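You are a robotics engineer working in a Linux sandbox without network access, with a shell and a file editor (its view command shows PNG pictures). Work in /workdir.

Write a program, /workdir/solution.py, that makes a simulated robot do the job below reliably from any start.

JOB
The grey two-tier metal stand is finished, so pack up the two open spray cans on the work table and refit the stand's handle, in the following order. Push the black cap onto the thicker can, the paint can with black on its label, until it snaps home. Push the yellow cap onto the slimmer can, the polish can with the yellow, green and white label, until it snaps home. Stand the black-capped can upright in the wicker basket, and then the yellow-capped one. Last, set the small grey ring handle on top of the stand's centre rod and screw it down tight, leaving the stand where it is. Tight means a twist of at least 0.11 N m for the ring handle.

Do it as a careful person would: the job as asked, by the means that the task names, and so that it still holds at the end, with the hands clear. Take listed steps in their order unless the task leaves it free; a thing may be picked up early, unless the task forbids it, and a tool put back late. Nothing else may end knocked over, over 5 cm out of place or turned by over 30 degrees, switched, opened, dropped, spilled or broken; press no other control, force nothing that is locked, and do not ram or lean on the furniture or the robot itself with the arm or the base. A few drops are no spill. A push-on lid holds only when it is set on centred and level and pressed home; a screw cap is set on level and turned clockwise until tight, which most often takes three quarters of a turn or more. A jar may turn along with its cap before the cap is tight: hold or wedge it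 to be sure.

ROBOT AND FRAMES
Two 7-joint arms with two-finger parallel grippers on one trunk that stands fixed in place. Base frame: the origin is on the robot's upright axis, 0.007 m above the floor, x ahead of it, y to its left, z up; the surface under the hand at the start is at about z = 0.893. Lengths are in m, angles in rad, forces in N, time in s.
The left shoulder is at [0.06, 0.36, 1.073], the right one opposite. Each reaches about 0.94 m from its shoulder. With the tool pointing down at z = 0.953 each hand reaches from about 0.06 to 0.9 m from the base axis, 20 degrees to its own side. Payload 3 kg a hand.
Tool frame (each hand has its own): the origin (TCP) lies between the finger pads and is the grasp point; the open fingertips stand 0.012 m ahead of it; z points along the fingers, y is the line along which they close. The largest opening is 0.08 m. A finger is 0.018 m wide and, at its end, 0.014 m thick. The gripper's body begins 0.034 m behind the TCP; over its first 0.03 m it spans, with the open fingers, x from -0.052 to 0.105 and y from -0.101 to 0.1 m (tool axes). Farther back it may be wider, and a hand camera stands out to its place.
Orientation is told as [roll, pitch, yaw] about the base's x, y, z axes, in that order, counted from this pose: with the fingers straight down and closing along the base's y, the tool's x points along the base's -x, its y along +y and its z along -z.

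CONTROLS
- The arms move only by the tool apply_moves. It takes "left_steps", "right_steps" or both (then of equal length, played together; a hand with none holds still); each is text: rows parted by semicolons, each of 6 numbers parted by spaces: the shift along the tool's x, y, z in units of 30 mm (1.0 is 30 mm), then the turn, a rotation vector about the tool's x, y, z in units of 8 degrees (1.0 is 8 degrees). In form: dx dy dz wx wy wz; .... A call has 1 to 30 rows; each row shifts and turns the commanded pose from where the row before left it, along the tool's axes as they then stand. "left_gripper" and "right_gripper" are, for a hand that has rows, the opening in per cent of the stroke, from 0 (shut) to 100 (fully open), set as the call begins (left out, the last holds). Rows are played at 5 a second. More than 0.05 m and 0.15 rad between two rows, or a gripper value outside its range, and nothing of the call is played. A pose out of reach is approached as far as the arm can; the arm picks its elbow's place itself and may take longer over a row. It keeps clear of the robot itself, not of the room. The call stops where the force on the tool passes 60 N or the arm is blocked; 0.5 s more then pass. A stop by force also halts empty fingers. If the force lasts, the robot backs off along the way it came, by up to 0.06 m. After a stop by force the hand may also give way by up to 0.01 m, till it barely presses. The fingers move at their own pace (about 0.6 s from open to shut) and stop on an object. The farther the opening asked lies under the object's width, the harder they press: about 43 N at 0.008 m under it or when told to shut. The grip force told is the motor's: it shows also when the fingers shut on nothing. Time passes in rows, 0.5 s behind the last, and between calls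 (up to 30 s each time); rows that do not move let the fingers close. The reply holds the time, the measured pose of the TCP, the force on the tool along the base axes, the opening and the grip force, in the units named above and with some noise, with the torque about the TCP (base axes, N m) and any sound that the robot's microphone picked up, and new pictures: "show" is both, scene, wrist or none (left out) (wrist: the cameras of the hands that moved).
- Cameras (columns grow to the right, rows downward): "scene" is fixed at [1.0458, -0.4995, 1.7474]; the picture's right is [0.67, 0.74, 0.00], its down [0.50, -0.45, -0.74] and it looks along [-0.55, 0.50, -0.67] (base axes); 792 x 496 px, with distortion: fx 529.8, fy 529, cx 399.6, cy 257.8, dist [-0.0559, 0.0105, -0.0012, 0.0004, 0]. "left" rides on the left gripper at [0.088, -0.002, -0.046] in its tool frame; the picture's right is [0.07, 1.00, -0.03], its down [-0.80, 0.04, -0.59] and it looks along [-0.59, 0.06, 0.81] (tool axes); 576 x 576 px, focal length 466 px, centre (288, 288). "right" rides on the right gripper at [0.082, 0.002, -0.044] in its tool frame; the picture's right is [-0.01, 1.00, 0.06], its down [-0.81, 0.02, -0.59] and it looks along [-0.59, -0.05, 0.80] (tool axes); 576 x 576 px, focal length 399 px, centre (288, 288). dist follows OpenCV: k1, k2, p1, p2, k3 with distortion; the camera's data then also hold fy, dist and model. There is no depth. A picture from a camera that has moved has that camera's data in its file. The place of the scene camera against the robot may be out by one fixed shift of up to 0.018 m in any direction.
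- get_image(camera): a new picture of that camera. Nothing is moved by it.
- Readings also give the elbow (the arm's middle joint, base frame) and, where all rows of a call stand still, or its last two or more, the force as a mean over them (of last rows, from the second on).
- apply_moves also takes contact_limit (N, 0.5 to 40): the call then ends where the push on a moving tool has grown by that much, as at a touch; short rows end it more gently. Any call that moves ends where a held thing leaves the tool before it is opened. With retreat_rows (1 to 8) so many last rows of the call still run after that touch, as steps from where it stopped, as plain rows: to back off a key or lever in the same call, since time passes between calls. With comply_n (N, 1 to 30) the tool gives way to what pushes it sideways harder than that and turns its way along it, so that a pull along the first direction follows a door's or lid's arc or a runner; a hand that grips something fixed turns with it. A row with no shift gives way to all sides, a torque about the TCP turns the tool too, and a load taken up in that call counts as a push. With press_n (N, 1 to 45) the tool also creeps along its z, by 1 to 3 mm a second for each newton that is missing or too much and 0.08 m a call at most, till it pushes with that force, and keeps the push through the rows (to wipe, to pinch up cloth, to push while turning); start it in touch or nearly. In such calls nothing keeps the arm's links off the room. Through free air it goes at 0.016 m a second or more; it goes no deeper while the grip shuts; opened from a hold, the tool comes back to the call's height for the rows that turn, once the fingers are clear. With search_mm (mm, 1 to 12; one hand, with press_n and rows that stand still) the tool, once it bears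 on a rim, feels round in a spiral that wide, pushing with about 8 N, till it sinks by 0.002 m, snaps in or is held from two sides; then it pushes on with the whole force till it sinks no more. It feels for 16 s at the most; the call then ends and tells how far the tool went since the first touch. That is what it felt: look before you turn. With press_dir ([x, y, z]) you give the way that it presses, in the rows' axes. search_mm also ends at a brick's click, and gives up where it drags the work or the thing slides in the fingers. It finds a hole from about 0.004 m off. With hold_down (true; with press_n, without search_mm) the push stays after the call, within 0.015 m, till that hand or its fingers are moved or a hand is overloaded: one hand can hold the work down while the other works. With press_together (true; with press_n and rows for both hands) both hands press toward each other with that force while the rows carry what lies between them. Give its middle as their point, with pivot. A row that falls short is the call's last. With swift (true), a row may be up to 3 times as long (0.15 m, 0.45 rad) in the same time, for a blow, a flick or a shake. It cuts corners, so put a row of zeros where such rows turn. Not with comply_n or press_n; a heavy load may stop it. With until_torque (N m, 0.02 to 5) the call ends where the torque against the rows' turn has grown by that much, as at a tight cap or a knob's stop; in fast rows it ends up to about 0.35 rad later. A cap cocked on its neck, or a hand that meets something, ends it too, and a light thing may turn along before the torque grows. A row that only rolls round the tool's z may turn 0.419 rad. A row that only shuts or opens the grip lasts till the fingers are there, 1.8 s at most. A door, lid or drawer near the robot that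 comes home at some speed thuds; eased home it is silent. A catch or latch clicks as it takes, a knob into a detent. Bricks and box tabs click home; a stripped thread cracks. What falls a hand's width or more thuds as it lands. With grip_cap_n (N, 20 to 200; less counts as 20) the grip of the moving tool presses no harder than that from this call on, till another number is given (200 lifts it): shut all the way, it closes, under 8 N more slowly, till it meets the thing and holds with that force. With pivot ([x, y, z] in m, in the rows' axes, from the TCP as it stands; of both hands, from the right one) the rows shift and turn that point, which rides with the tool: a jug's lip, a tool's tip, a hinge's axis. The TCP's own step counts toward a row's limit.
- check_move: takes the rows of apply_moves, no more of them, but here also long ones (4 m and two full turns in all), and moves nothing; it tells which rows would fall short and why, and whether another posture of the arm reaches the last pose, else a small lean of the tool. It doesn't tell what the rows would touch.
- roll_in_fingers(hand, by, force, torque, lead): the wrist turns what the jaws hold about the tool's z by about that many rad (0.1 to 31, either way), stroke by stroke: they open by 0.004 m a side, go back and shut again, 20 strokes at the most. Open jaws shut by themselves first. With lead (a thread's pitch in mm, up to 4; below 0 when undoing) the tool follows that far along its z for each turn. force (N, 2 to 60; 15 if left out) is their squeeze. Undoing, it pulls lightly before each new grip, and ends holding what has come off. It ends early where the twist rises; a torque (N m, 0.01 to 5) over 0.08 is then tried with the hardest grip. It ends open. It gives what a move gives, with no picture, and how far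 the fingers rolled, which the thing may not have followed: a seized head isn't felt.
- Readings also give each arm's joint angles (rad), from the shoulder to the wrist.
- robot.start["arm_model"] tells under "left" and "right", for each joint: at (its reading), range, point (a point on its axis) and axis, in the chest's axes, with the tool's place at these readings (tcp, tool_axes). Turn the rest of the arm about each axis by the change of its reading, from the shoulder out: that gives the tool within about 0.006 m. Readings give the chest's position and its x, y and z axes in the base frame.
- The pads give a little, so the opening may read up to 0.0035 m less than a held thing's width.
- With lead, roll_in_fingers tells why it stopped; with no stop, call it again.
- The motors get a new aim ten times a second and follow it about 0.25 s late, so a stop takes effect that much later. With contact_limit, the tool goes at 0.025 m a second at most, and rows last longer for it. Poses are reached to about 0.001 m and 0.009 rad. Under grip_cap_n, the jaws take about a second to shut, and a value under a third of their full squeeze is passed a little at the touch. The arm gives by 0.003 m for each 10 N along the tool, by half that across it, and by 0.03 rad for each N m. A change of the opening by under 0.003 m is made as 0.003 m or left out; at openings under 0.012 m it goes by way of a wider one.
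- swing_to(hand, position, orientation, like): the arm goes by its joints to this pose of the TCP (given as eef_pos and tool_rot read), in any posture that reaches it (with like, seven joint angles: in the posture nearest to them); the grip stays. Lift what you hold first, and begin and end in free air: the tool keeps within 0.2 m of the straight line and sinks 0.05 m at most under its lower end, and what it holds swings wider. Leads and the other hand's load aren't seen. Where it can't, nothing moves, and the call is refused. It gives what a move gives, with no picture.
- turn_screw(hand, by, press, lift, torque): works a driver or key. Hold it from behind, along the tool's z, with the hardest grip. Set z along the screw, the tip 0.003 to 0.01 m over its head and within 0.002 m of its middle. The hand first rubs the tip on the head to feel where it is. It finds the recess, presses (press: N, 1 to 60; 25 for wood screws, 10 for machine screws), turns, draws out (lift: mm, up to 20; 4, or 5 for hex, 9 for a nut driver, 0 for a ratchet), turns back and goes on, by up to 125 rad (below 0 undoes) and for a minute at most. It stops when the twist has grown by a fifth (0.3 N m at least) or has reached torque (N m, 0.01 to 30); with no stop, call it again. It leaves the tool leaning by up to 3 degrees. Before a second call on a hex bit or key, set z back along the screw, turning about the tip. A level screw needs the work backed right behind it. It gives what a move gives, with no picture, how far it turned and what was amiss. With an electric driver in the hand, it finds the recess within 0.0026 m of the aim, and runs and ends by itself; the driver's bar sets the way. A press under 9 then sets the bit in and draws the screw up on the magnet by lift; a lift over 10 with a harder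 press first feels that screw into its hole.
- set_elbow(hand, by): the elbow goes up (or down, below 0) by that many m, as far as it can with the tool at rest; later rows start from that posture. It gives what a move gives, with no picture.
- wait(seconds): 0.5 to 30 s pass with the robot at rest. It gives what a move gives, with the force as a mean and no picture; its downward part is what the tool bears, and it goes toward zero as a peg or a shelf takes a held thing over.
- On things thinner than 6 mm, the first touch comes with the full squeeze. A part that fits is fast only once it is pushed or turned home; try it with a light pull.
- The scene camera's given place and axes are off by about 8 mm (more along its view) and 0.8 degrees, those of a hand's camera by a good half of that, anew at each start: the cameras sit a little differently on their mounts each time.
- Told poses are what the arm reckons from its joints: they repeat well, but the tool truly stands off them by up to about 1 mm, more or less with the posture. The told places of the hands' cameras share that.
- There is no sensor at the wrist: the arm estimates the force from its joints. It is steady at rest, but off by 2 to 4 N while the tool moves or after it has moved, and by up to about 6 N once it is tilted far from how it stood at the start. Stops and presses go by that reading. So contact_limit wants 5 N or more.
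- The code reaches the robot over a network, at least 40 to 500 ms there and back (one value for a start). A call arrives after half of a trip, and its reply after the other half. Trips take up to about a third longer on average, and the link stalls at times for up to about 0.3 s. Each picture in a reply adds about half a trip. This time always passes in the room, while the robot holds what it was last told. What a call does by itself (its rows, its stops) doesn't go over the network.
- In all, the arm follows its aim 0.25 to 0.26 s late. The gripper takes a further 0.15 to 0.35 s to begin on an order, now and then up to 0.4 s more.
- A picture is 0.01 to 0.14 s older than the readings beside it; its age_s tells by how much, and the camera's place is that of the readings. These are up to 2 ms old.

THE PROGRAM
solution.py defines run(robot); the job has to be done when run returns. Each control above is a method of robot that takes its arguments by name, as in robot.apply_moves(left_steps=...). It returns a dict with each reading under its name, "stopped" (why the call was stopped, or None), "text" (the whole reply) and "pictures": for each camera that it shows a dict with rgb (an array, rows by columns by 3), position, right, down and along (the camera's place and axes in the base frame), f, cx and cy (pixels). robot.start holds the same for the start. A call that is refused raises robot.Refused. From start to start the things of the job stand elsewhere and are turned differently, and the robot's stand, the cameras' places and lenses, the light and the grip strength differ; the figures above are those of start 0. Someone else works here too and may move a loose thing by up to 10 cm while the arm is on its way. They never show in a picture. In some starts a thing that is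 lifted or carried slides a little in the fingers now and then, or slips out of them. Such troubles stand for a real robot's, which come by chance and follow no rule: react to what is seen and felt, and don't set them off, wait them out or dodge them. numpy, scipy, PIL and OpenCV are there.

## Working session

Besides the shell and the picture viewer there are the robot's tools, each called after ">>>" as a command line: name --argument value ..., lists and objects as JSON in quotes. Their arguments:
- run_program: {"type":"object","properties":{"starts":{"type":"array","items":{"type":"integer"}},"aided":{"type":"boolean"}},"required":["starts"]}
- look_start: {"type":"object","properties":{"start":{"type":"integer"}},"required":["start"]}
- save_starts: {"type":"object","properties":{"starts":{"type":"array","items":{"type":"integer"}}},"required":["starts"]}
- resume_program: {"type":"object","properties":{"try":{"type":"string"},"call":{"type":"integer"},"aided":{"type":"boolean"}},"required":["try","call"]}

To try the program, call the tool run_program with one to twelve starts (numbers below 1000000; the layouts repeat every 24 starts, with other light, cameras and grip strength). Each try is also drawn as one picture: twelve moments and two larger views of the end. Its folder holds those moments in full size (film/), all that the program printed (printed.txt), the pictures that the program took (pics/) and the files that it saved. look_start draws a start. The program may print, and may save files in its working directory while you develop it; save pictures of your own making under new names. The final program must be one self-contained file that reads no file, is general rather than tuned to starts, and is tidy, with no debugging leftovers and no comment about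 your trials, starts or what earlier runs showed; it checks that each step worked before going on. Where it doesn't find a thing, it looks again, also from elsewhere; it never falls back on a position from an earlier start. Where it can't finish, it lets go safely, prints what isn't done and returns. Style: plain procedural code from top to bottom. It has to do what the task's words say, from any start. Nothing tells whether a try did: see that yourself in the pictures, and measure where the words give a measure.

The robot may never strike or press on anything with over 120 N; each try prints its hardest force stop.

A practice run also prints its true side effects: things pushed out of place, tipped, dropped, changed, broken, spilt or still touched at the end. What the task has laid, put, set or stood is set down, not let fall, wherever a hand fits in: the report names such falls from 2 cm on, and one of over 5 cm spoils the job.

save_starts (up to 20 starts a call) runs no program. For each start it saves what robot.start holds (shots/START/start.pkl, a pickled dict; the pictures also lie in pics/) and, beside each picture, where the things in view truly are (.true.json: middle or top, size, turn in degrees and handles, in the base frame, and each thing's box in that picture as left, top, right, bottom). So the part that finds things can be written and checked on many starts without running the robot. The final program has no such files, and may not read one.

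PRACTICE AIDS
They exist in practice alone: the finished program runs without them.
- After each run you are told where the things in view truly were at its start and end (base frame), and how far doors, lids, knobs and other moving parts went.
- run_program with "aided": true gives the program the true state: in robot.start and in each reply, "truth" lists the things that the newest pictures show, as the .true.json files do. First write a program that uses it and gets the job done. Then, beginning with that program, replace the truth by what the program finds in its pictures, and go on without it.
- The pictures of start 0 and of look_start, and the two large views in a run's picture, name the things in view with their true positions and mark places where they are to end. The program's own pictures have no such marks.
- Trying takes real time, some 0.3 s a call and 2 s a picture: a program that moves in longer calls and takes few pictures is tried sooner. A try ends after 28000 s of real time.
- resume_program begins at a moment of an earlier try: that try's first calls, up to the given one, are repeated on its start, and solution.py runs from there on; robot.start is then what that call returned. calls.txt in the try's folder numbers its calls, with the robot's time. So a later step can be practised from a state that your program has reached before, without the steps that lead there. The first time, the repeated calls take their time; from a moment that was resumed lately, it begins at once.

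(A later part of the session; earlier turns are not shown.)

```bash
cd /workdir && cat parts/60_handle.py parts/90_job.py
```

```text
# ---------------------------------------------------------------- taking and setting down

WIDE_OPEN = 0.08
LOOSE = ("black can", "yellow can", "black capped can", "yellow capped can", "black cap", "yellow cap")


def axis_grips(thing, tilts, share=0.5, beyond=0.0):
    """How a can or cap lies in a hand that leans from its axis by each of these angles (degrees).

    The fingers hold it as near to this share of its height as they can, and this far at most beyond where it is
    best held. Tilts that the palm forbids are left out.
    """
    alone, grips = make_thing(thing["name"], np.zeros(3), scale=thing["scale"]), []
    heights = np.arange(SHAPES[thing["name"]]["grip"] + beyond, 0.0115, -0.002) * thing["scale"][2]
    spots = list(itertools.product(heights, np.arange(0, 0.0065, 0.001)))
    spots.sort(key=lambda spot: abs(spot[0] - share * size_of(thing, "height")) + 4 * spot[1])
    for tilt in np.radians(tilts):
        axes = oriented([0, -tilt, 0], 0.0)
        poses = [backed((UP * height, axes), back) for height, back in spots]
        clear = distance_to(alone, placed(PALM, poses)[..., :3]).min(axis=1) > 0.002
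        if clear.any():
            grips.append(dict(in_frame(alone, poses[clear.argmax()]), opening=WIDE_OPEN,
                              width=2 * size_of(thing, "radius")))
    return grips


def side_grips(can):
    """The grips on a capped can that keep the wrist highest.

    The pads hold the body, since a cap is easily levered off, and if it can be well below the cap's edge.
    """
    shape = SHAPES[can["name"]]
    return [dict(grip, cost=cost) for lower, cost in ((0.014, 0.0), (0.0, 0.5))
            for grip in axis_grips(can, range(-66, -91, -2), (shape["grip"] - lower) / shape["height"])[:1]]


def spun(thing, count=36):
    """A round thing in the poses that look the same."""
    return [dict(thing, axes=thing["axes"] @ turn(UP * 2 * np.pi * k / count)) for k in range(count)]


def spun_like(thing, other):
    return dict(thing, axes=frame(thing["axes"][:, 2], other["axes"][:, 0]))


def over(at, place):
    """The tool's pose from which a load is lowered to a place."""
    return shifted(at, UP * place.get("hover", 0.02))


def ways_to_hold(hand, grip, places, things):
    """Costs, poses and places, cheapest first, at which the open hand fits round a thing."""
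    poses = [tool_for(grip, place) for place in places]
    reached = [k for k in np.flatnonzero(arm_shape(hand, poses)[2] > 0) if poses[k][1][2, 2] < 0.1] if poses else []
    if not reached:
        return []
    poses, places = [poses[k] for k in reached], [places[k] for k in reached]
    near = [step for at, place in zip(poses, places) for step in (at, backed(at, 0.04), backed(at, 0.08), over(at, place))]
    room = margins(hand, near, hand_balls(grip["opening"]), things, False)
    gaps, spares = np.reshape(room, (2, -1, 4)).min(axis=2)
    costs = effort(hand, poses) + np.interp(gaps, (0.005, 0.014, 0.03), (1.3, 0.4, 0))
    costs += [place.get("cost", 0.0) for place in places]
    return [(costs[k], poses[k], places[k]) for k in np.argsort(costs) if gaps[k] > 0.005 and spares[k] > 0]


def carrying_costs(hand, starts, ways):
    """The cost of each way to hold a load when coming from each start.

    A long turn tips the load of a leaning tool, and the wrist can't twist from far on one side to far on the other.
    """
    both = (starts, [way[1] for way in ways])
    turns = np.abs(np.subtract.outer(*[[lean_and_spin(hand, *at)[1] for at in poses] for poses in both]))
    twists = np.abs(np.subtract.outer(*[arm_shape(hand, poses)[1][0] for poses in both]))
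    lean = np.linalg.norm(lean_and_spin(hand, *starts[0])[0])
    tipped = 2 * lean ** 2 * (turns > LEVEL_TURN - 0.05)
    return [way[0] for way in ways] + 0.1 * turns + tipped + 4 * np.maximum(twists - 2.6, 0)


def grip_plans(grips, starts, goals, hands=HANDS, gone=(), met=()):
    """Ways to take a thing so that it can be brought to one of the goals, cheapest first.

    Things that will be gone by then are in nobody's way, nor are those that the load is to meet at its goal.
    """
    plans = []
    for grip, hand in itertools.product(grips, hands):
        picks = ways_to_hold(hand, grip, starts, all_but(grip["name"], *gone))
        ways = ways_to_hold(hand, grip, goals if picks else [], all_but(grip["name"], *gone, *met))
        if ways:
            later = carrying_costs(hand, [pick[1] for pick in picks], ways).min(axis=1) + grip.get("cost", 0.0)
            some = [{"cost": cost + more, "hand": hand, "grip": grip, "pose": at, "places": goals}
                    for (cost, at, _), more in zip(picks, later)]
            plans += sorted(some, key=lambda plan: plan["cost"])[:3]
    return sorted(plans, key=lambda plan: plan["cost"])


def free_spots(thing, reach=0.72, count=6):
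    """Places on the bare table near a thing and within this reach of the right shoulder, best first.

    They have room round them and, if it can be, lie off the right arm's way to the other cans.
    """
    spots = level_grid((near_edge() + 0.05, -0.4), (0.85, 0.2), 0.02, WORLD["table"]).reshape(-1, 3)
    spots = spots[np.linalg.norm(spots[:, None] - WORLD["bare"], axis=2).min(axis=1) < 0.04]
    room, in_the_way = np.full(len(spots), 0.14), np.zeros(len(spots))
    for other in all_but(thing["name"]):
        for height in (0.0, 0.08, 0.13):
            room = np.minimum(room, distance_to(other, spots + UP * height) + 0.03 * (size_of(other, "height") < 0.07))
        if "can" in other["name"]:
            wrist = other["position"] + 0.2 * heading(bearing(shoulder("right") - other["position"]))
            in_the_way += np.maximum(0.16 - np.linalg.norm(spots - wrist, axis=1), 0)
    stretch = np.maximum(np.linalg.norm((spots - shoulder("right"))[:, :2], axis=1) - reach, 0)
    chosen = []
    for k in np.argsort(2 * stretch + in_the_way + 0.3 * np.linalg.norm(spots - thing["position"], axis=1) - room):
        if room[k] > 0.075 and all(np.linalg.norm(spots[k] - spot) > 0.07 for spot in chosen):
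            chosen.append(spots[k])
    return chosen[:count]


def let_go(hand, opening=WIDE_OPEN, distance=0.08):
    """Open the hand and draw it back; what it held is taken to stay where it is."""
    if hand in STATE["held"]:
        remember(held_thing(hand))
        del STATE["held"][hand]
    set_fingers(hand, opening)
    move(hand, backed(pose(hand), 0.02), step=0.005)
    move(hand, backed(pose(hand), distance - 0.02), step=0.015)


def take(name, plans):
    """Take and lift a thing by the first plan that can be reached, after a last look at it; gives the hand."""
    if not plans:
        raise RuntimeError("no hand can get at the %s" % name)
    hand = plans[0]["hand"]
    plans = [plan for plan in plans if plan["hand"] == hand]
    park(other_hand(hand))
    if read(hand, "width") < WIDE_OPEN - 0.005:
        set_fingers(hand, WIDE_OPEN)
    plan = plans[travel(hand, [[backed(plan["pose"], 0.085), plan["pose"]] for plan in plans])]
    at, grip = tool_for(in_frame(known(name), plan["pose"]), confirm(name, look(hand))), plan["grip"]
    go(hand, backed(at, 0.07), step=0.01, **{hand + "_gripper": 100 * grip["opening"] / WIDE_OPEN})
    stopped = move(hand, at, step=0.01, contact_limit=8)["stopped"]
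    width = 0.0 if stopped and np.linalg.norm(pose(hand)[0] - at[0]) > 0.003 else set_fingers(hand, 0.0)
    if not -0.01 < width - grip["width"] < 0.004 or width < 0.003:
        STATE["missed"].append((hand, at))
        let_go(hand, grip["opening"])
        lose(name)
        raise RuntimeError("the fingers did not close on the %s as they should" % name)
    del WORLD["things"][name]
    STATE["held"][hand] = dict(grip, width=width)
    go(hand, shifted(at, UP * 0.014), step=0.005)
    return hand


def fit_load(hand, views, reaches, widest):
    """The load fitted in the tool's frame, and whether it has plainly slid down or swung, by up to an angle."""
    views = [in_frame(unhidden(view, held_thing(hand)), pose(hand)) for view in views]
    held, down = STATE["held"][hand], unit(-UP @ pose(hand)[1] * [1, 0, 1])
    stayed = fit_outline(held, views, SLIDE + RISE, reaches)
    moved = fit_best([from_frame(held, (down * slid, turn([0, swing, 0])))
                      for slid in np.arange(0, max(slack(hand), 0.01), 0.003)
                      for swing in sorted(np.linspace(-widest, widest, 15), key=abs)],
                     views, SLIDE + RISE + SWING, reaches)
    plain = backing(moved, 1) > 0.45 and moved["support"].sum() > stayed["support"].sum() + 0.15
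    return moved if plain else stayed, plain


def measure_load(hand, view):
    """See from one side whether a can or cap has moved in the fingers; how far off it seems to be is not trusted."""
    held, at = STATE["held"][hand], pose(hand)
    seen, moved = fit_load(hand, [view], (0.007, 0.005, 0.004, 0.004), 0.24)
    if moved:
        swung = from_frame(held, (np.zeros(3), seen["axes"] @ held["axes"].T))
        down, sight = unit(-UP @ at[1] * [1, 0, 1]), in_frame(view, at)["position"] - middle_of(seen)
        slid = np.linalg.lstsq(np.column_stack([down, sight]), seen["position"] - swung["position"], rcond=None)[0][0]
        STATE["held"][hand] = dict(swung, position=swung["position"] + max(slid, 0) * down)
    return held_thing(hand)


def touch_down(hand, at, leeway):
    """Lower the hand gently till it meets something; tells whether it did so within leeway of this pose.

    With a load it may also stop higher up, as far as that can have slid down in the fingers.
    """
    for _ in range(3):
        stopped = None
        if pose(hand)[0][2] > at[0][2] + 0.016:
            stopped = move(hand, shifted(at, UP * 0.012), step=0.01, contact_limit=6)["stopped"]
        stopped = stopped or move(hand, shifted(at, -UP * (leeway + 0.005)), step=0.002, contact_limit=6)["stopped"]
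        check_load(hand)
        if "blocked" in (stopped or ""):
            STATE["missed"].append((hand, at))
            return False
        if not stopped or pose(hand)[0][2] < at[0][2] + 0.004 or read(hand, "contact_force")[2] > 5:
            break
    return bool(stopped) and -leeway < pose(hand)[0][2] - at[0][2] < max(leeway, slack(hand))


def hover(hand, places, *besides):
    """Carry the load over the handiest of the places; gives the tool's pose for that place."""
    ways = ways_to_hold(hand, STATE["held"][hand], places, all_but(*besides))
    if not ways:
        raise RuntimeError("there is no room for the %s" % STATE["held"][hand]["name"])
    ways = [ways[k] for k in np.argsort(carrying_costs(hand, [pose(hand)], ways)[0])]
    return ways[travel(hand, [[over(at, place), at] for _, at, place in ways])][1]


def lower_and_let_go(hand):
    position, axes = pose(hand)
    move(hand, (np.append(position[:2], WORLD["table"] + 0.012), axes), step=0.005, contact_limit=6)
    let_go(hand)


def set_down(hand, places):
    """Set the load on the table at one of these places, let go, and see that it stays."""
    name, opening = STATE["held"][hand]["name"], STATE["held"][hand]["opening"]
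    at = hover(hand, places)
    goal = from_frame(STATE["held"][hand], at)
    if not touch_down(hand, at, 0.015):
        rise(hand, 0.005)
        lower_and_let_go(hand)
        lose(name)
        raise RuntimeError("the %s did not come to rest where it should" % name)
    let_go(hand, opening)
    settled = toppled(goal, middle_of(goal), np.arccos(posture(goal)), bearing(goal["axes"][:, 2]))
    remember(goal if name == "ring" else settled)
    confirm(name, look(hand))


def resting_places(thing, spots, lean, directions=9):
    """Groups of like poses in which a thing rests on one of the spots, on an end or leaning by this angle."""
    directions, spins = (directions, 2) if np.sin(lean) > 0.1 else (1, 36)
    return [spun(dict(toppled(thing, spot, lean, 2 * np.pi * k / directions), cost=0.3 * rank + 2 * abs(np.sin(2 * lean))),
                 spins) for rank, spot in enumerate(spots) for k in range(directions)]


def upright_places(thing, spots):
    return sum(resting_places(thing, spots, 0.0), [])


def posture(thing):
    """1 for a thing that stands upright, 0 if it lies on its side, -1 if it stands on its head."""
    return round(thing["axes"][2, 2])


def any_grips(thing):
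    """Grips by which to move a thing aside. One that has fallen may be held anywhere along it, and trail."""
    if posture(thing) < 1:
        tilts = [side * tilt for side in (-1, 1) for tilt in (45, 60, 120, 135, 150)] + [180]
        grips = axis_grips(thing, tilts, 0.5, 0.05 * ("capped" in thing["name"]))
        shares = (0.12, 0.3, 0.48, 0.68) if "can" in thing["name"] else (0.5,)
        grips += [grip for share in shares for grip in axis_grips(thing, (-90, 90), share)]
        return [dict(grip, cost=20 * np.linalg.norm(middle_of(grip))) for grip in grips]
    tilts = (-90, -82, -75, -68, -60, -45, -30, 0, 30, 45, 60)
    if "capped" in thing["name"]:
        return side_grips(thing) + [dict(grip, cost=4.0) for grip in axis_grips(thing, tilts[4:], 0.88, 0.05)]
    return axis_grips(thing, tilts, 0.72 if "can" in thing["name"] else 0.5)


def ways_to_move(name):
    thing = known(name)
    return grip_plans(any_grips(thing), spun(thing), spun(thing))


def cheap(plans, limit):
    return bool(plans) and plans[0]["cost"] < limit


def helpful_move(names, planner, limit=np.inf):
    """Plans to move one of these things to a free spot that leaves the planner a cheap way."""
    for thing in [WORLD["things"][name] for name in names if name in WORLD["things"] and ways_to_move(name)]:
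        spots, good = free_spots(thing, count=8 if posture(thing) else 3), []
        for ways in resting_places(thing, spots, np.arccos(posture(thing))):
            remember(ways[0])
            plans = planner() if len(good) < 12 else []
            if cheap(plans, limit):
                good.append([dict(way, cost=way["cost"] + 0.5 * plans[0]["cost"]) for way in ways])
        remember(thing)
        plans = grip_plans(any_grips(thing), spun(thing), sum(good, []))
        if plans:
            return plans
    return []


def make_room(planner, name, limit=np.inf):
    """The planner's plans for a step with the named thing; if none is cheap, that or another thing is moved first."""
    neighbours = [other for other in LOOSE if other != name]
    for _ in range(2):
        plans = planner()
        moves = [] if cheap(plans, limit) else helpful_move([name] + neighbours, planner, limit)
        if not cheap(plans, limit) and not moves and not ways_to_move(name):
            moves = helpful_move(neighbours, lambda: ways_to_move(name))
        if not moves:
            return plans
        set_down(take(moves[0]["grip"]["name"], moves), moves[0]["places"])
    return planner()


def righting_plans(name):
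    """Plans to stand a fallen can up or to tip a cap from its head onto its side."""
    thing = known(name)
    spots = free_spots(thing, count=3)
    if name.endswith("cap"):
        grips = axis_grips(thing, (-160, -150, 120, 128, 135))
        places = [way for lean in np.radians((90, 100, 110)) for way in sum(resting_places(thing, spots, lean, 18), [])]
    else:
        grips = [dict(grip, cost=5 * abs(share - 0.48)) for share in (0.48, 0.35, 0.68)
                 for grip in axis_grips(thing, (-90, -80, 80, 90), share)]
        places = upright_places(thing, spots)
    return grip_plans(grips, spun(thing), places)


def turn_up(name, wanted=1):
    """Find a can or cap, and turn it up till it has this posture."""
    for _ in range(3):
        if posture(known(name)) >= wanted:
            return
        plans = make_room(lambda: righting_plans(name), name, 4.0)
        set_down(take(name, plans), plans[0]["places"])
    raise RuntimeError("the %s does not stay as it is set down" % name)


# ---------------------------------------------------------------- the job

def put_aside(hand):
    """Set what the hand holds on a free spot of the table."""
    load = held_thing(hand)
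    spots = free_spots(dict(load, position=np.append(load["position"][:2], WORLD["table"])), count=3)
    if load["name"] == "ring":
        flat = [flat_ring(spot, angle) for spot in spots for angle in np.arange(0, 6.2, np.pi / 8)]
        on_hub = [dict(ring, position=ring["position"] + UP * 0.04, axes=ring["axes"] @ turn([0, 1.3, 0]), cost=3.0)
                  for ring in flat]
        set_down(hand, flat + on_hub)
    else:
        lying = [dict(place, cost=place["cost"] + 3) for place in sum(resting_places(load, spots, np.pi / 2, 18), [])]
        set_down(hand, upright_places(load, spots) + lying)


def let_go_safely():
    """Set down what the hands still hold, if need be right where they are, and bring them clear."""
    for hand in HANDS:
        for step in (put_aside, lower_and_let_go, park):
            if hand in STATE["held"] or step is park:
                try:
                    step(hand)
                except (RuntimeError, LookupError, STATE["robot"].Refused) as trouble:
                    print("While clearing the %s hand: %s." % (hand, trouble))


# The parts of the job in their order: name, what it asks, and the step that does it with its arguments.
JOB = [("look", "find the things on the table", first_look),
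       ("black cap", "push the black cap onto the paint can", cap_can, "black"),
       ("yellow cap", "push the yellow cap onto the polish can", cap_can, "yellow"),
       ("black can", "stand the black-capped can in the basket", pack_can, "black"),
       ("yellow can", "stand the yellow-capped can in the basket", pack_can, "yellow"),
       ("ring", "screw the ring handle onto the stand", fit_ring)]


def parts_left():
    return [part for part in JOB if part[0] not in STATE["done"]]


def clear_hands(part):
    """Put aside what the hands hold. A cap or the pinched ring that this part needs is kept for two more tries."""
    for hand, load in list(STATE["held"].items()):
        load["kept"] = load.get("kept", 0) + 1
        if load["name"] != part or load["kept"] > 2 or not (part.endswith("cap") or load["opening"] == PINCH_OPENING):
            put_aside(hand)


def run(robot):
    STATE.update(robot=robot, reading=robot.start)
    STATE["model"] = {hand: {key: np.array(value) for key, value in robot.start["arm_model"][hand].items()}
                      for hand in HANDS}
    tries = []
    while parts_left() and tries.count(parts_left()[0]) < 12:
        tries.append(parts_left()[0])
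        name, _, step, *arguments = tries[-1]
        try:
            clear_hands(name)
            step(*arguments)
        except (RuntimeError, robot.Refused) as trouble:
            print("Trying again, since %s." % trouble)
        except (LookupError, ValueError) as trouble:
            print("Giving up, since %s." % trouble)
            break
    let_go_safely()
    for part in parts_left():
        print("Not done: %s." % part[1])
```

```bash
cd /workdir && cat dev/trace.py | head -80; tail -75 runs/037_start96/log.txt | sed 's/ q \[[^]]*\]//' | cut -c1-200
```

```text
# ================= dev tracing (not part of the final program)
import pickle as _pk, time as _tm, traceback as _tb, sys as _sys, re as _re
_LOG=open('log.txt','w'); _N={'call':0,'pic':0,'truth':{}}
np.set_printoptions(precision=4,suppress=True,linewidth=220)
def _log(*a): print(*a,file=_LOG,flush=True)
def _f(v,k=1000): return '['+' '.join('%.0f'%(x*k) for x in np.ravel(v))+']'
def _g(v,k=1000): return '['+' '.join('%.1f'%(x*k) for x in np.ravel(v))+']'
def _truths(r):
    T={}
    for t in r.get('truth',[]) or []:
        n=t['name']
        if n=='lid': n='black cap' if t['size'][2]/t['size'][0]<0.85 else 'yellow cap'
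        if 'top' in t: n='floor'
        T[{'spray can':'black can','furniture polish can':'yellow can','two-tier stand':'stand','wicker basket':'basket','ring handle':'ring','white paint lid':'tin'}.get(n,n)]=t
    return T
def _who():
    f=_sys._getframe(2); names=[]
    while f and f.f_code.co_name!='run':
        if f.f_code.co_name not in('play','move','act','w','<listcomp>'): names.append(f.f_code.co_name)
        f=f.f_back
    return '<'.join(names[:3])
_act=act
def act(control,**a):
    r=_act(control,**a); _N['call']+=1
    hs=[h for h in HANDS if h+'_steps' in a or a.get('hand')==h] or list(STATE['held']) or ['right']
    extra=[l.split(';')[0].replace('stopped in row','STOP').replace('the force on the tool changed by as much as was asked','touch')[:150] if l.startswith('stopped') else l[:150] for l in r['text'].split('\n') if not l.startswith(('left_','right_','chest','t:')) and 'joints allow' not in l]
    if r.get('pictures'):
        _N['truth'].update(_truths(r)); _N['pic']+=1
        _pk.dump({'reading':r,'world':WORLD,'state':{k:v for k,v in STATE.items() if k not in('robot','reading')}},open('p%03d.pkl'%_N['call'],'wb'))
    for h in hs[-1:] if len(hs)>1 else hs:
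        _log('%3d t%.0f %s %s'%(_N['call'],r['t'],_who(),h[0]),_f(r[h+'_eef_pos']),_f(r[h+'_tool_rot'],57.3),'F',_f(r[h+'_contact_force'],1),'Tz%.2f w%.1f'%(r[h+'_wrist_torque'][2],1000*r[h+'_width']),'q',_f(r[h+'_joint angles'],10),*extra)
    return r
def _err(th):
    n=th['name'].replace('capped ',''); t=_N['truth'].get(n)
    if not t: return ''
    if n=='basket': return 'err'+_g(to_base(th,UP*0.008)-_N['truth']['floor']['top'])+' tilt %.1f/%s'%(np.degrees(np.arccos(th['axes'][2,2])),t['tilt'])
    c=to_base(th,np.array([0.0065,0,0]) if n=='ring' else UP*SHAPES[n]['height']/2)
    return 'err'+_g(c-t['centre'])+' tilt %.1f/%s'%(np.degrees(np.arccos(np.clip(-th['axes'][2,0] if n=='ring' else th['axes'][2,2],-1,1))),t['tilt'])
def _desc(th): return 'None' if not th else '%s %s m%.2f s%.3f %s'%(th['name'],_f(th['position']),th.get('merit',-1),th['scale'][2],_err(th))
def _wrap(name,after):
    if name not in globals(): return
    f=globals()[name]
    def w(*a,**k):
        t=_tm.process_time(); r=f(*a,**k); s=after(r,*a); t=_tm.process_time()-t
        if s or t>3: _log('      %s:'%name,s,'(%.1fs)'%t if t>1 else '')
        return r
    globals()[name]=w
_wrap('remember',lambda r,*a:'' if _sys._getframe(2).f_code.co_name=='helpful_move' else _desc(r))
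_wrap('backing',lambda r,th,*a:'%s %.2f'%(th['name'],r) if r<0.5 and _sys._getframe(2).f_code.co_name=='refit' else '')
def _reach(r,*a):
    _N['call']+=1
    return '' if r else 'NO '+_f(a[1][-1][0])+_f(a[1][-1][1][:,2],100)+_f(a[1][-1][1][:,0],100)
_wrap('in_reach',_reach)
_wrap('route',lambda r,*a:'' if r else 'NO')
_take=take
def take(name,plans):
    _log('      take',name,*['%s c%.1f t%.0f'%(p['hand'][0],p['cost'],np.degrees(np.arccos(-p['pose'][1][2,2]-1e-12))*-np.sign(p['pose'][1][2,0])) for p in plans[:2]])
    return _take(name,plans)
def _held(r,hand,*a):
    q=STATE['held'][hand]
    return '%s sup %s | '%(_g(q['position']),np.round(q.get('support',0),2))+_desc(r)
_wrap('measure_load',_held); _wrap('measure_ring',_held)
_wrap('thread_holds',lambda r,*a:str(r))
_print=print
def print(*a,**k):
    if 'file' not in k: _print('PRINT',*a,file=_LOG,flush=True)
    if 'file' not in k and _sys.exc_info()[0] in (KeyError,IndexError): _print(_tb.format_exc()[-900:],file=_LOG,flush=True)
    _print(*a,**k)
_run=run
def run(robot):
    _N['truth'].update(_truths(robot.start))
    try: _run(robot)
    except (KeyError,IndexError): _log(_tb.format_exc()[-900:]); print(_tb.format_exc()[-150:])
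    except (RuntimeError,LookupError) as e: print('ERROR',e)
    except Exception: _log(_tb.format_exc()[-900:]); print(_tb.format_exc()[-150:])
    _log('cpu %.0f'%_tm.process_time())
191 t424 go<travel<take r [484 140 991] [0 -1 1] F [-2 0 -0] Tz-0.09 w79.4
192 t425 look<take<take r [485 140 991] [0 -1 1] F [-2 0 0] Tz-0.09 w79.4
      remember: ring [522 140 898] m0.90 s1.000 err[-0.7 0.7 -0.1] tilt 95.0/95 
193 t427 go<take<take r [484 138 977] [0 0 2] F [-1 1 -1] Tz-0.16 w36.2
194 t430 take<take<fit_ring r [483 138 906] [0 0 1] F [-1 -0 0] Tz-0.05 w36.2
195 t432 set_fingers<take<take r [483 138 906] [0 0 1] F [-1 -0 0] Tz-0.05 w14.6
196 t433 go<take<take r [485 139 920] [-0 0 2] F [-2 -0 -1] Tz-0.06 w14.6
198 t440 go<travel<hand_over r [599 -50 1093] [0 -45 90] F [-2 0 -2] Tz-0.10 w14.6
199 t441 set_fingers<hand_over<fit_ring l [340 414 1393] [0 0 0] F [-0 -1 0] Tz0.02 w39.7
201 t448 go<travel<hand_over l [584 121 1179] [12 -28 -114] F [-1 2 -1] Tz-0.11 w39.7
202 t452 go<travel<hand_over l [599 110 1144] [50 -0 180] F [-1 2 2] Tz-0.02 w39.7
203 t453 look<hand_over<fit_ring l [599 109 1143] [50 -0 180] F [-2 3 1] Tz-0.07 w39.7
204 t454 go<hand_over<fit_ring l [600 68 1186] [50 -0 180] F [-0 3 -0] Tz-0.15 w39.7
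205 t455 look<hand_over<fit_ring l [600 68 1185] [50 -0 180] F [-1 3 -0] Tz-0.13 w39.7
      measure_ring: [-41.0 -0.0 8.0] sup [0.72 0.7 ] | ring [599 -15 1116] m-1.00 s1.000 err[-0.5 1.2 1.3] tilt 49.9/50 (1.8s)
206 t458 go<hand_over<fit_ring l [600 31 1155] [50 -0 180] F [-1 3 -1] Tz-0.03 w39.7
207 t461 go<hand_over<fit_ring l [599 1 1129] [50 0 180] F [-1 2 1] Tz0.01 w39.7
208 t462 set_fingers<hand_over<fit_ring l [599 1 1129] [50 0 180] F [-2 2 1] Tz-0.02 w5.4
209 t464 set_fingers<let_go<hand_over r [599 -50 1093] [0 -45 90] F [-2 1 -1] Tz-0.10 w36.5
210 t465 let_go<hand_over<fit_ring r [600 -64 1108] [0 -45 90] F [-1 0 -2] Tz-0.11 w36.5
211 t467 let_go<hand_over<fit_ring r [599 -120 1164] [0 -45 90] F [-2 0 -0] Tz-0.07 w36.5
212 t468 look<hand_over<fit_ring r [599 -120 1164] [0 -45 90] F [-2 0 -0] Tz-0.09 w36.5
      measure_ring: [0.2 0.0 23.0] sup [0.58 0.67] | ring [599 -16 1115] m-1.00 s1.000 err[-0.6 -0.3 -0.5] tilt 49.6/50 
214 t476 go<travel<set_ring_on l [573 145 1243] [-4 -6 -54] F [-1 -1 1] Tz-0.20 w5.4
215 t479 go<travel<set_ring_on l [561 425 1282] [-0 0 -32] F [-1 -1 -1] Tz-0.29 w5.4
217 t484 go<travel<point_camera r [471 158 1348] [7 -38 60] F [-2 1 -0] Tz-0.22 w36.5
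218 t484 look<set_ring_on<fit_ring r [471 159 1348] [7 -38 61] F [-3 2 -0] Tz-0.21 w36.5
      measure_ring: [0.7 0.0 22.6] sup [0.36 0.63] | ring [560 425 1260] m-1.00 s1.000 err[0.3 0.3 -0.8] tilt 0.0/0 
      remember: stand [562 425 893] m0.83 s1.000 err[0.2 -0.2 -0.2] tilt 0.0/0 
219 t487 go<set_ring_on<fit_ring l [562 424 1269] [-0 0 -32] F [0 0 0] Tz-0.02 w5.4
220 t489 touch_down<set_ring_on<fit_ring l [563 425 1258] [0 0 -32] F [1 0 2] Tz-0.05 w5.4 STOP 8 (left hand): touch
221 t490 check_load<touch_down<set_ring_on l [563 425 1258] [-0 0 -32] F [2 -0 0] Tz-0.15 w5.4
222 t492 press<start_thread<fit_ring l [564 425 1258] [0 0 -32] F [1 -1 13] Tz-0.17 w5.4
223 t495 roll<start_thread<fit_ring l [562 424 1258] [1 0 -107] F [3 -2 14] Tz-0.16 w5.4
224 t497 press<start_thread<fit_ring l [562 424 1258] [0 0 -107] F [0 -1 1] Tz-0.08 w5.4
225 t498 thread_holds<start_thread<fit_ring l [562 424 1258] [0 0 -107] F [0 -1 0] Tz-0.09 w5.4
226 t499 look<thread_holds<start_thread r [471 158 1348] [7 -38 61] F [-2 2 -0] Tz-0.21 w36.5
227 t500 thread_holds<start_thread<fit_ring l [562 424 1262] [0 0 -107] F [-0 -1 -5] Tz-0.18 w5.4
228 t501 look<thread_holds<start_thread r [471 159 1348] [7 -38 61] F [-2 2 -0] Tz-0.20 w36.5
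229 t503 thread_holds<start_thread<fit_ring l [561 424 1259] [1 -1 -107] F [0 -0 -3] Tz-0.17 w5.4
      thread_holds: True 
230 t505 set_fingers<start_thread<fit_ring l [561 424 1260] [1 -0 -107] F [-0 -0 1] Tz-0.17 w79.9
231 t508 screw_ring<fit_ring l [562 425 1235] [0 0 -17] F [0 -0 0] Tz-0.22 w79.9
232 t510 touch_down<screw_ring<fit_ring l [562 425 1229] [0 0 -17] F [-1 0 2] Tz-0.13 w79.9 STOP 6 (left hand): touch
233 t512 set_fingers<screw_ring<fit_ring l [562 424 1230] [0 0 -17] F [-1 -3 4] Tz-0.16 w54.8
234 t513 press<screw_to<screw_ring l [561 421 1230] [1 -0 -17] F [-5 -9 41] Tz-0.24 w54.8
235 t519 roll<screw_to<screw_ring l [561 426 1230] [1 -0 -107] F [8 -6 39] Tz-0.10 w54.8
236 t522 press<screw_to<screw_ring l [559 430 1230] [1 -1 -107] F [0 -3 1] Tz-0.16 w54.8
237 t523 set_fingers<screw_ring<fit_ring l [559 430 1229] [0 -1 -107] F [-0 -1 -0] Tz-0.07 w79.9
238 t529 screw_ring<fit_ring l [562 425 1238] [-0 -0 73] F [-0 -1 0] Tz-0.27 w79.9
239 t531 touch_down<screw_ring<fit_ring l [563 425 1229] [-0 0 73] F [-1 -1 0] Tz-0.12 w79.9 STOP 8 (left hand): touch
240 t533 set_fingers<screw_ring<fit_ring l [562 425 1230] [-0 0 73] F [-2 -0 2] Tz-0.18 w54.8
241 t535 press<screw_to<screw_ring l [559 425 1230] [-1 -0 73] F [-12 1 41] Tz-0.12 w54.8
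242 t541 roll<screw_to<screw_ring l [563 422 1231] [-2 -1 -107] F [-15 -2 43] Tz-0.06 w54.8
243 t544 press<screw_to<screw_ring l [566 423 1231] [-3 -1 -107] F [-4 -0 2] Tz-0.23 w54.8
244 t546 set_fingers<screw_ring<fit_ring l [566 424 1231] [-3 -1 -107] F [-1 -0 -1] Tz-0.12 w79.9
245 t551 screw_ring<fit_ring l [564 424 1238] [-1 -0 74] F [-1 -0 1] Tz-0.23 w79.9
246 t554 touch_down<screw_ring<fit_ring l [563 425 1229] [-1 -0 73] F [0 -0 0] Tz-0.08 w79.9 STOP 8 (left hand): touch
247 t556 set_fingers<screw_ring<fit_ring l [562 425 1230] [-0 -0 73] F [-2 1 3] Tz-0.07 w54.8
248 t557 press<screw_to<screw_ring l [560 426 1230] [-1 -1 73] F [-10 5 41] Tz-0.21 w54.8
249 t564 roll<screw_to<screw_ring l [566 427 1230] [-2 0 -107] F [-5 11 42] Tz-0.07 w54.8
250 t566 press<screw_to<screw_ring l [568 424 1230] [-2 -0 -107] F [-2 3 1] Tz-0.12 w54.8
251 t568 set_fingers<screw_ring<fit_ring l [568 422 1230] [-1 -1 -107] F [-1 -0 -0] Tz-0.18 w79.7
252 t573 screw_ring<fit_ring l [562 426 1239] [0 0 74] F [-1 -1 0] Tz-0.13 w79.7
253 t576 touch_down<screw_ring<fit_ring l [562 426 1228] [0 0 74] F [-1 -1 1] Tz-0.16 w79.7 STOP 9 (left hand): touch
254 t577 set_fingers<screw_ring<fit_ring l [562 424 1235] [-0 -0 73] F [-1 -4 12] Tz-0.16 w0.0
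255 t579 set_fingers<let_go<screw_ring l [562 424 1234] [-1 -1 73] F [0 -0 0] Tz-0.13 w79.9
256 t581 let_go<screw_ring<fit_ring l [562 426 1249] [0 -0 73] F [0 -0 -1] Tz-0.20 w79.9
257 t583 let_go<screw_ring<fit_ring l [562 425 1319] [0 -0 73] F [0 -1 -1] Tz-0.25 w79.9
PRINT Giving up, since the ring did not come tight.
259 t586 go<travel<park l [340 415 1392] [0 0 -0] F [0 0 0] Tz-0.24 w79.9
260 t587 raise_elbow<travel<park r [471 159 1348] [7 -38 61] F [-3 0 -1] Tz-0.27 w36.5 right hand out of reach, approached as far as the arm can: row 1
262 t592 go<travel<park r [339 -415 1393] [0 0 0] F [-2 1 -1] Tz-0.01 w36.5
PRINT Not done: screw the ring handle onto the stand.
cpu 79
```

```bash
cd /workdir && ls runs/037_start96 | head -30 | tr '\n' ' '; ls runs/037_start96/film; tail -42 runs/037_start95/log.txt | sed 's/ q \[[^]]*\]//' | cut -c1-170; grep -n -E "^ *25[2-5]" runs/037_start96/calls.txt | cut -c1-300
```

```text
calls.txt film film.png log.txt p001.pkl p002.pkl p003.pkl p004.pkl p005.pkl p006.pkl p012.pkl p025.pkl p030.pkl p040.pkl p048.pkl p061.pkl p070.pkl p078.pkl p094.pkl p097.pkl p100.pkl p103.pkl p107.pkl p117.pkl p129.pkl p132.pkl p135.pkl p138.pkl p141.pkl p150.pkl 00_0s.png
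01_59s.png
02_82s.png
03_105s.png
04_133s.png
05_173s.png
06_205s.png
07_255s.png
08_319s.png
09_393s.png
10_489s.png
11_592s.png
202 t509 set_fingers<screw_ring<fit_ring l [565 417 1243] [-1 -0 -107] F [-1 1 -1] Tz0.01 w79.7
203 t514 screw_ring<fit_ring l [565 417 1249] [-0 0 73] F [0 1 1] Tz0.17 w79.7
204 t517 touch_down<screw_ring<fit_ring l [565 418 1242] [-0 0 73] F [-1 0 0] Tz0.01 w79.7 STOP 8 (left hand): touch
205 t519 set_fingers<screw_ring<fit_ring l [565 418 1242] [-0 0 73] F [-2 2 -1] Tz0.02 w54.9
206 t521 press<screw_to<screw_ring l [563 418 1242] [-0 0 73] F [-8 2 46] Tz0.10 w54.9
207 t530 roll<screw_to<screw_ring l [565 420 1242] [-0 -0 -79] F [-2 -1 4] Tz0.15 w54.9 STOP 26 (left hand): the torque grew by the amount asked
208 t532 press<screw_to<screw_ring l [565 420 1241] [-0 -0 -79] F [0 1 44] Tz-0.01 w54.9
209 t534 roll<screw_to<screw_ring l [565 420 1241] [-0 -0 -87] F [6 1 38] Tz0.14 w54.9
210 t536 press<screw_to<screw_ring l [565 420 1241] [-0 -0 -87] F [8 2 36] Tz0.06 w54.9
211 t538 roll<screw_to<screw_ring l [566 420 1241] [-0 -0 -107] F [5 4 37] Tz0.12 w54.9
212 t540 press<screw_to<screw_ring l [566 420 1241] [-0 -0 -108] F [-2 2 1] Tz0.04 w54.9
213 t541 set_fingers<screw_ring<fit_ring l [566 420 1241] [-0 -0 -108] F [-2 1 1] Tz0.03 w79.7
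214 t547 screw_ring<fit_ring l [564 418 1250] [0 -0 73] F [0 1 3] Tz0.07 w79.7
215 t549 touch_down<screw_ring<fit_ring l [565 418 1241] [-0 -0 73] F [0 -0 0] Tz0.04 w79.7 STOP 9 (left hand): touch
216 t551 set_fingers<screw_ring<fit_ring l [565 418 1241] [0 0 73] F [0 -1 1] Tz0.09 w54.9
217 t553 press<screw_to<screw_ring l [565 418 1241] [0 0 73] F [-3 0 42] Tz-0.03 w54.9
218 t562 roll<screw_to<screw_ring l [564 420 1241] [0 0 -107] F [7 4 43] Tz0.00 w54.9
219 t565 press<screw_to<screw_ring l [563 418 1242] [0 0 -107] F [1 1 1] Tz0.07 w54.9
220 t566 set_fingers<screw_ring<fit_ring l [563 418 1242] [0 0 -107] F [-0 1 2] Tz0.01 w79.7
221 t572 screw_ring<fit_ring l [563 418 1250] [-0 0 73] F [1 0 2] Tz-0.13 w79.7
222 t574 touch_down<screw_ring<fit_ring l [563 418 1241] [-0 0 73] F [-0 0 1] Tz0.14 w79.7 STOP 8 (left hand): touch
223 t576 set_fingers<screw_ring<fit_ring l [563 418 1241] [0 0 73] F [1 0 0] Tz0.21 w54.9
224 t578 press<screw_to<screw_ring l [563 418 1241] [-0 -0 73] F [-2 -1 46] Tz0.21 w54.9
225 t584 roll<screw_to<screw_ring l [564 422 1240] [0 -0 -107] F [3 7 38] Tz0.11 w54.9
226 t587 press<screw_to<screw_ring l [566 420 1241] [-0 -0 -107] F [-1 3 3] Tz0.11 w54.9
227 t588 set_fingers<screw_ring<fit_ring l [566 420 1241] [-0 -0 -107] F [-0 2 5] Tz0.16 w79.7
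228 t593 screw_ring<fit_ring l [564 418 1248] [0 0 73] F [0 -1 2] Tz0.05 w79.7
229 t596 touch_down<screw_ring<fit_ring l [564 418 1240] [0 0 73] F [-0 1 2] Tz0.05 w79.7 STOP 7 (left hand): touch
230 t598 set_fingers<screw_ring<fit_ring l [564 418 1240] [0 0 73] F [-1 1 -0] Tz-0.01 w54.9
231 t599 press<screw_to<screw_ring l [564 417 1240] [-0 -0 73] F [-2 3 51] Tz0.15 w54.9
232 t601 roll<screw_to<screw_ring l [564 418 1240] [-0 -0 56] F [1 1 3] Tz0.14 w54.9 STOP 4 (left hand): the torque grew by the amount asked
233 t603 press<screw_to<screw_ring l [564 418 1240] [-0 -0 56] F [5 2 40] Tz0.13 w54.9
234 t604 roll<screw_to<screw_ring l [564 418 1240] [-0 -0 56] F [-3 -2 6] Tz0.01 w54.9 STOP 3 (left hand): the torque grew by the amount asked
235 t606 press<screw_to<screw_ring l [564 418 1240] [-0 -1 56] F [6 1 35] Tz-0.04 w54.9
236 t607 roll<screw_to<screw_ring l [564 419 1240] [-0 -1 56] F [-3 -2 6] Tz0.05 w54.9 STOP 2 (left hand): the torque grew by the amount asked
237 t610 press<screw_to<screw_ring l [564 419 1240] [-0 -1 56] F [-0 0 1] Tz-0.11 w54.9
238 t611 set_fingers<let_go<screw_ring l [564 419 1242] [-0 -1 56] F [-2 1 -2] Tz-0.15 w79.7
239 t612 let_go<screw_ring<fit_ring l [564 419 1260] [-0 -0 56] F [0 0 1] Tz0.07 w79.7
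240 t614 let_go<screw_ring<fit_ring l [564 419 1331] [-0 -1 56] F [-1 0 -1] Tz0.06 w79.7
242 t617 go<travel<park l [340 415 1405] [0 -0 0] F [-1 1 1] Tz0.14 w79.7
244 t622 go<travel<park r [339 -413 1406] [0 -0 -0] F [-1 -3 2] Tz-0.14 w35.7
cpu 96
252:252 573.1 s apply_moves
253:253 575.7 s apply_moves
254:254 577.4 s apply_moves
255:255 579.3 s apply_moves
```

View /workdir/runs/037_start96/film.png

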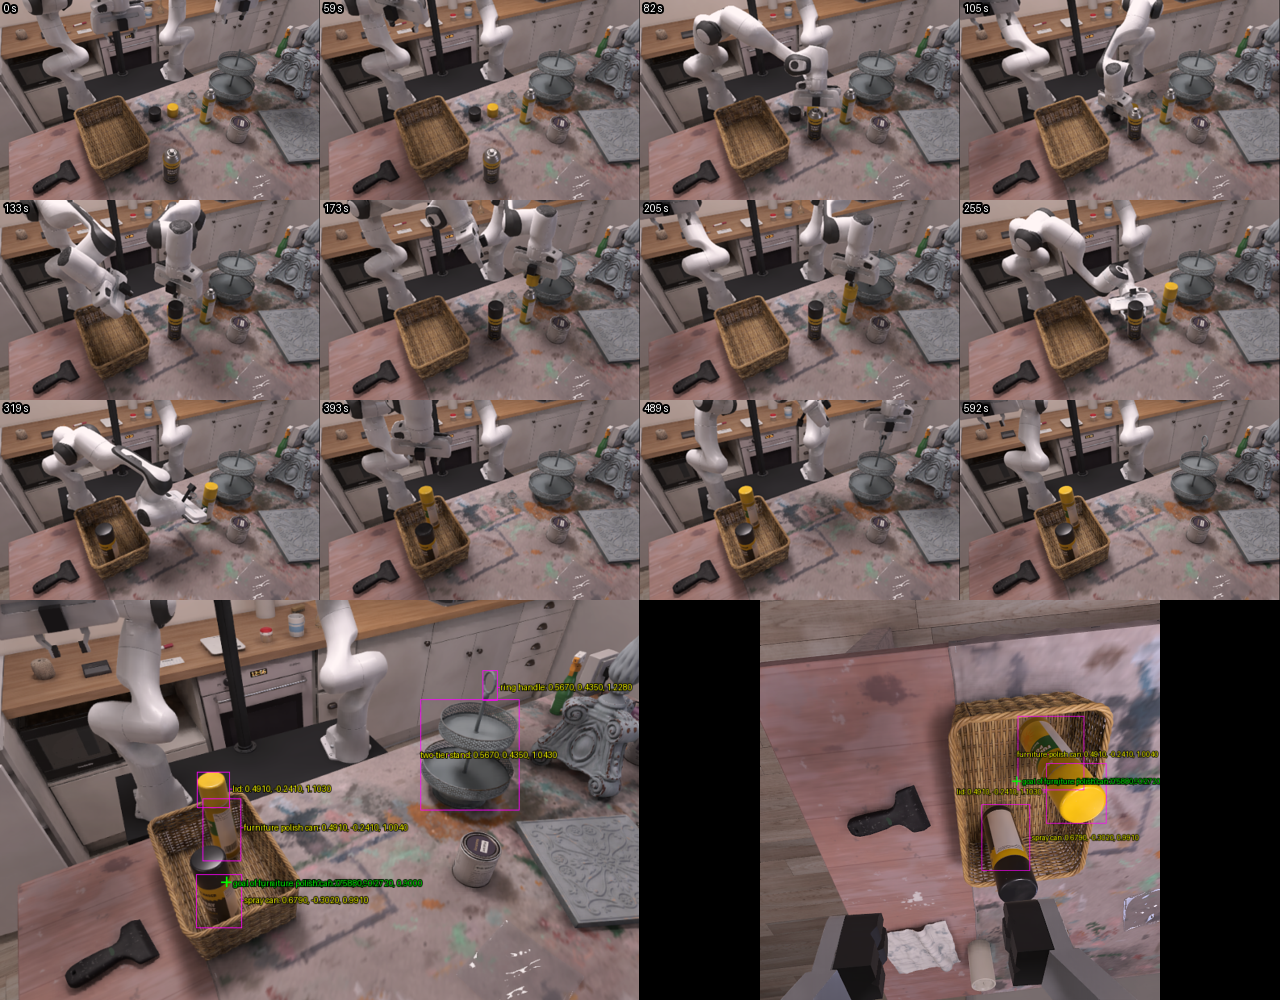

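```bash
cd /workdir && ls runs/037_start96 | tail -8; cat runs/037_start96/printed.txt | cut -c1-400 | tail -20; cat dev/resume.py
```

```text
p205.pkl
p212.pkl
p218.pkl
p226.pkl
p228.pkl
pics
printed.txt
solution.py
Giving up, since the ring did not come tight.
Not done: screw the ring handle onto the stand.
# usage: resume.py rundir picture-call  -> writes tmp/state.py that restores WORLD/STATE as of that picture
import sys,glob,pickle,base64,zlib
d=sorted(glob.glob('/workdir/runs/*%s'%sys.argv[1]))[-1]
p=pickle.load(open('%s/p%03d.pkl'%(d,int(sys.argv[2])),'rb'))
b=base64.b64encode(zlib.compress(pickle.dumps((p['world'],p['state']))))
open('/workdir/tmp/state.py','w').write('''
def _restore(robot):
    import base64,zlib
    w,s=_pk.loads(zlib.decompress(base64.b64decode(%r)))
    WORLD.update(w); STATE.update(s,robot=robot,reading=robot.start)
def _t(*names,cam='right'):
    T=_truths(STATE['robot'].get_image(camera=cam))
    _log('         TRUE',*['%%s %%s tilt %%s yaw %%s'%%(n,_f(T[n]['centre']),T[n]['tilt'],T[n]['yaw']) for n in names if n in T])
    return T
'''%b)
```

```bash
cd /workdir && for d in runs/036_* runs/037_*; do echo "${d##*_start}: $(grep -E 'roll<screw_to' $d/log.txt | sed -E 's/.*l \[[^]]*\] \[([^ ]*) ([^ ]*) ([^]]*)\] F \[([^ ]*) ([^ ]*) [^]]*\].*w[0-9.]* q [^]]*\](.{0,5}).*/(\1,\2|\3|\4,\5\6)/; s/-0([,|])/0\1/g; s/ STOP/ S/' | tr '\n' ' ')"; done; grep -n "def press" -A8 parts/70_cans.py
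```

```text
78: 
79: (0,-1|-115|0,1) (0,0|-114|5,-2) (0,0|-114|10,-2) (0,0|-114|3,0) (0,0|48|2,-2 S) (0,0|47|2,-0 S) (-1,0|47|3,-2 S) 
80: (0,-1|-106|-4,0 hard) (0,-1|-106|-9,-2 hard) (0,0|-106|-8,-1 hard) (1,-1|-106|-7,0 hard) (0,0|54|-1,-2 hard) (0,-1|52|-1,-0 hard) (0,-1|52|0,-2 hard) 
81: (0,0|-103|8,2) (0,0|41|2,3 S) (0,-1|34|9,2) (0,-1|-103|6,3) (0,0|-103|-6,-0) (0,0|73|4,0 S) (0,0|65|8,3) (1,-1|-103|9,4) (0,0|71|3,1 S) (0,0|63|2,-3) (0,0|59|3,-1 S) (0,0|57|3,-1 S) (0,0|57|2,-2 S) 
82: (0,0|-118|6,-0) (0,0|-118|6,4) (0,0|-118|-1,4) (0,0|-117|1,2) (0,0|44|0,0 S) (0,0|42|1,-0 S) (-1,-1|39|0,-1 S) 
83: (0,-1|-111|-3,-1) (1,0|-111|0,1) (0,0|-111|3,0) (0,-1|-111|-2,1) (0,0|48|2,-0 S) (0,-1|46|0,-2 S) (0,-1|46|0,-1 S) 
84: (0,-1|-121|-2,-8) (-1,0|-121|-10,8) (-1,0|-121|-10,7) (-1,0|-121|-12,4) (-1,0|37|-3,-3 S) (-1,0|36|-4,-3 S) (-1,0|35|-4,-3 S) 
85: (0,-1|-113|3,-1) (-1,0|43|1,1 S) (-1,0|37|-2,0 S) (-1,-1|29|3,-1) (-1,-1|-113|6,5) (0,0|-113|-4,4) (0,-1|-16|1,-0 S) (0,-1|-23|5,-0) (0,-1|-113|3,5) (0,0|52|0,-1 S) (0,-1|51|2,0 S) (0,-1|51|2,0 S) 
86: (0,-1|-68|3,-0 S) (0,-1|-76|7,-2) (0,-1|-116|3,-0) (0,0|-116|6,1) (0,0|-117|10,-1) (0,0|-116|-10,6) (0,0|47|3,-1 S) (0,0|47|3,-0 S) (0,0|47|2,-1 S) 
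87: (0,-1|-108|-2,-1) (0,0|53|-2,-1 S) (0,0|45|-1,2) (0,-1|-108|2,2) (1,0|-108|-5,-5) (0,0|-26|0,0 S) (0,-1|-34|0,1) (0,-1|-108|0,6) (0,0|63|-1,-0 S) (0,0|59|0,-1 S) (0,0|59|0,1 S) 
88: 
89: (0,-1|-107|5,7) (0,0|-106|-7,0) (0,-1|-107|-6,-4) (0,0|-107|0,-3) (0,0|62|-1,-0 S) (0,0|62|0,0 S) (-1,-1|62|2,1 S) 
78: (0,-1|-101|8,4) (0,-1|-101|-6,3) (0,0|-101|-5,0) (0,0|-101|-10,1) (0,0|61|3,2 S) (0,0|61|1,3 S) (0,0|61|1,2 S) 
88: (0,-1|-114|2,3 stop) (0,-1|-115|-6,-2 stop) (0,0|-114|-1,4 stop) (1,0|-115|8,0 stop) (0,0|48|0,-1 stop) (0,0|48|0,0 stop) (-1,0|48|0,-1 stop) 
90: (0,-1|-113|4,-7) (0,0|-113|0,8) (0,0|-113|8,-2) (0,-1|-113|-2,9) (0,0|46|2,-1 S) (0,0|45|2,-1 S) (0,-1|45|2,-2 S) 
91: (1,-1|-102|4,-1) (1,0|-102|4,0) (0,-1|-102|4,1) (0,-1|-102|-3,1) (0,0|56|1,-1 S) (0,-1|56|1,-2 S) (0,-1|55|-1,-2 S) 
92: (0,-1|-110|-3,0) (0,-1|-110|0,-1) (0,-1|-110|1,2) (0,-1|-110|2,1) (0,0|48|0,2 S) (0,-1|46|0,1 S) (0,-1|45|2,0 S) 
93: (0,-1|-46|-1,1 S) (0,-1|-54|-1,-1) (0,-1|-113|4,1) (0,0|-113|9,-3) (0,0|41|1,-0 S) (0,0|34|7,-2) (0,-1|-62|2,-1 S) (0,-1|-71|6,-4) (0,-1|-113|8,-0) (1,0|-113|12,-6) (0,-1|50|-2,-4 S) (-1,-1|48|-2,-4 S) (-1,-1|48|-2,-2 S) 
94: (0,0|-112|9,1) (0,0|-113|-9,-3) (0,0|-112|9,5) (0,0|-112|-7,2) (0,0|51|3,-0 S) (0,-1|51|3,0 S) (0,-1|51|3,-2 S) 
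95: (0,-1|-107|-9,5) (0,0|-79|-2,-1 S) (0,0|-87|6,1) (0,0|-107|5,4) (0,0|-107|7,4) (0,0|-107|3,7) (0,0|56|1,1 S) (0,0|56|-3,-2 S) (0,-1|56|-3,-2 S) 
96: (1,0|-107|8,-6) (-2,-1|-107|-15,-2) (-2,0|-107|-5,11) 
97: 
98: (1,0|-114|8,-6) (0,0|-114|7,-4) (0,0|-114|9,-2) (0,0|-114|-5,-5) (0,0|51|-1,-2 S) (0,0|51|-3,-3 S) (0,0|51|-3,-2 S) 
99: (0,0|-112|-1,2) (0,-1|-112|-3,1) (0,-1|-112|8,4) (0,0|-112|-5,1) (0,-1|50|0,-1 S) (0,-1|48|2,2 S) (0,-1|48|3,-0 S) 
54:def press(hand, force, rows, **options):
55-    return play({hand: rows}, press_n=force, press_dir=(-UP @ pose(hand)[1]).tolist(), **options)
56-
57-
58-def fingertip_grips(can):
59-    """How a capped can lies under shut fingers whose lowest edge rests on the middle of its cap."""
60-    alone, grips = make_thing(can["name"], np.zeros(3), scale=can["scale"]), []
61-    for tilt in np.radians((0, 15, 30, -30, -45, -60)):
62-        axes = oriented([0, -tilt, 0], 0.0)
```

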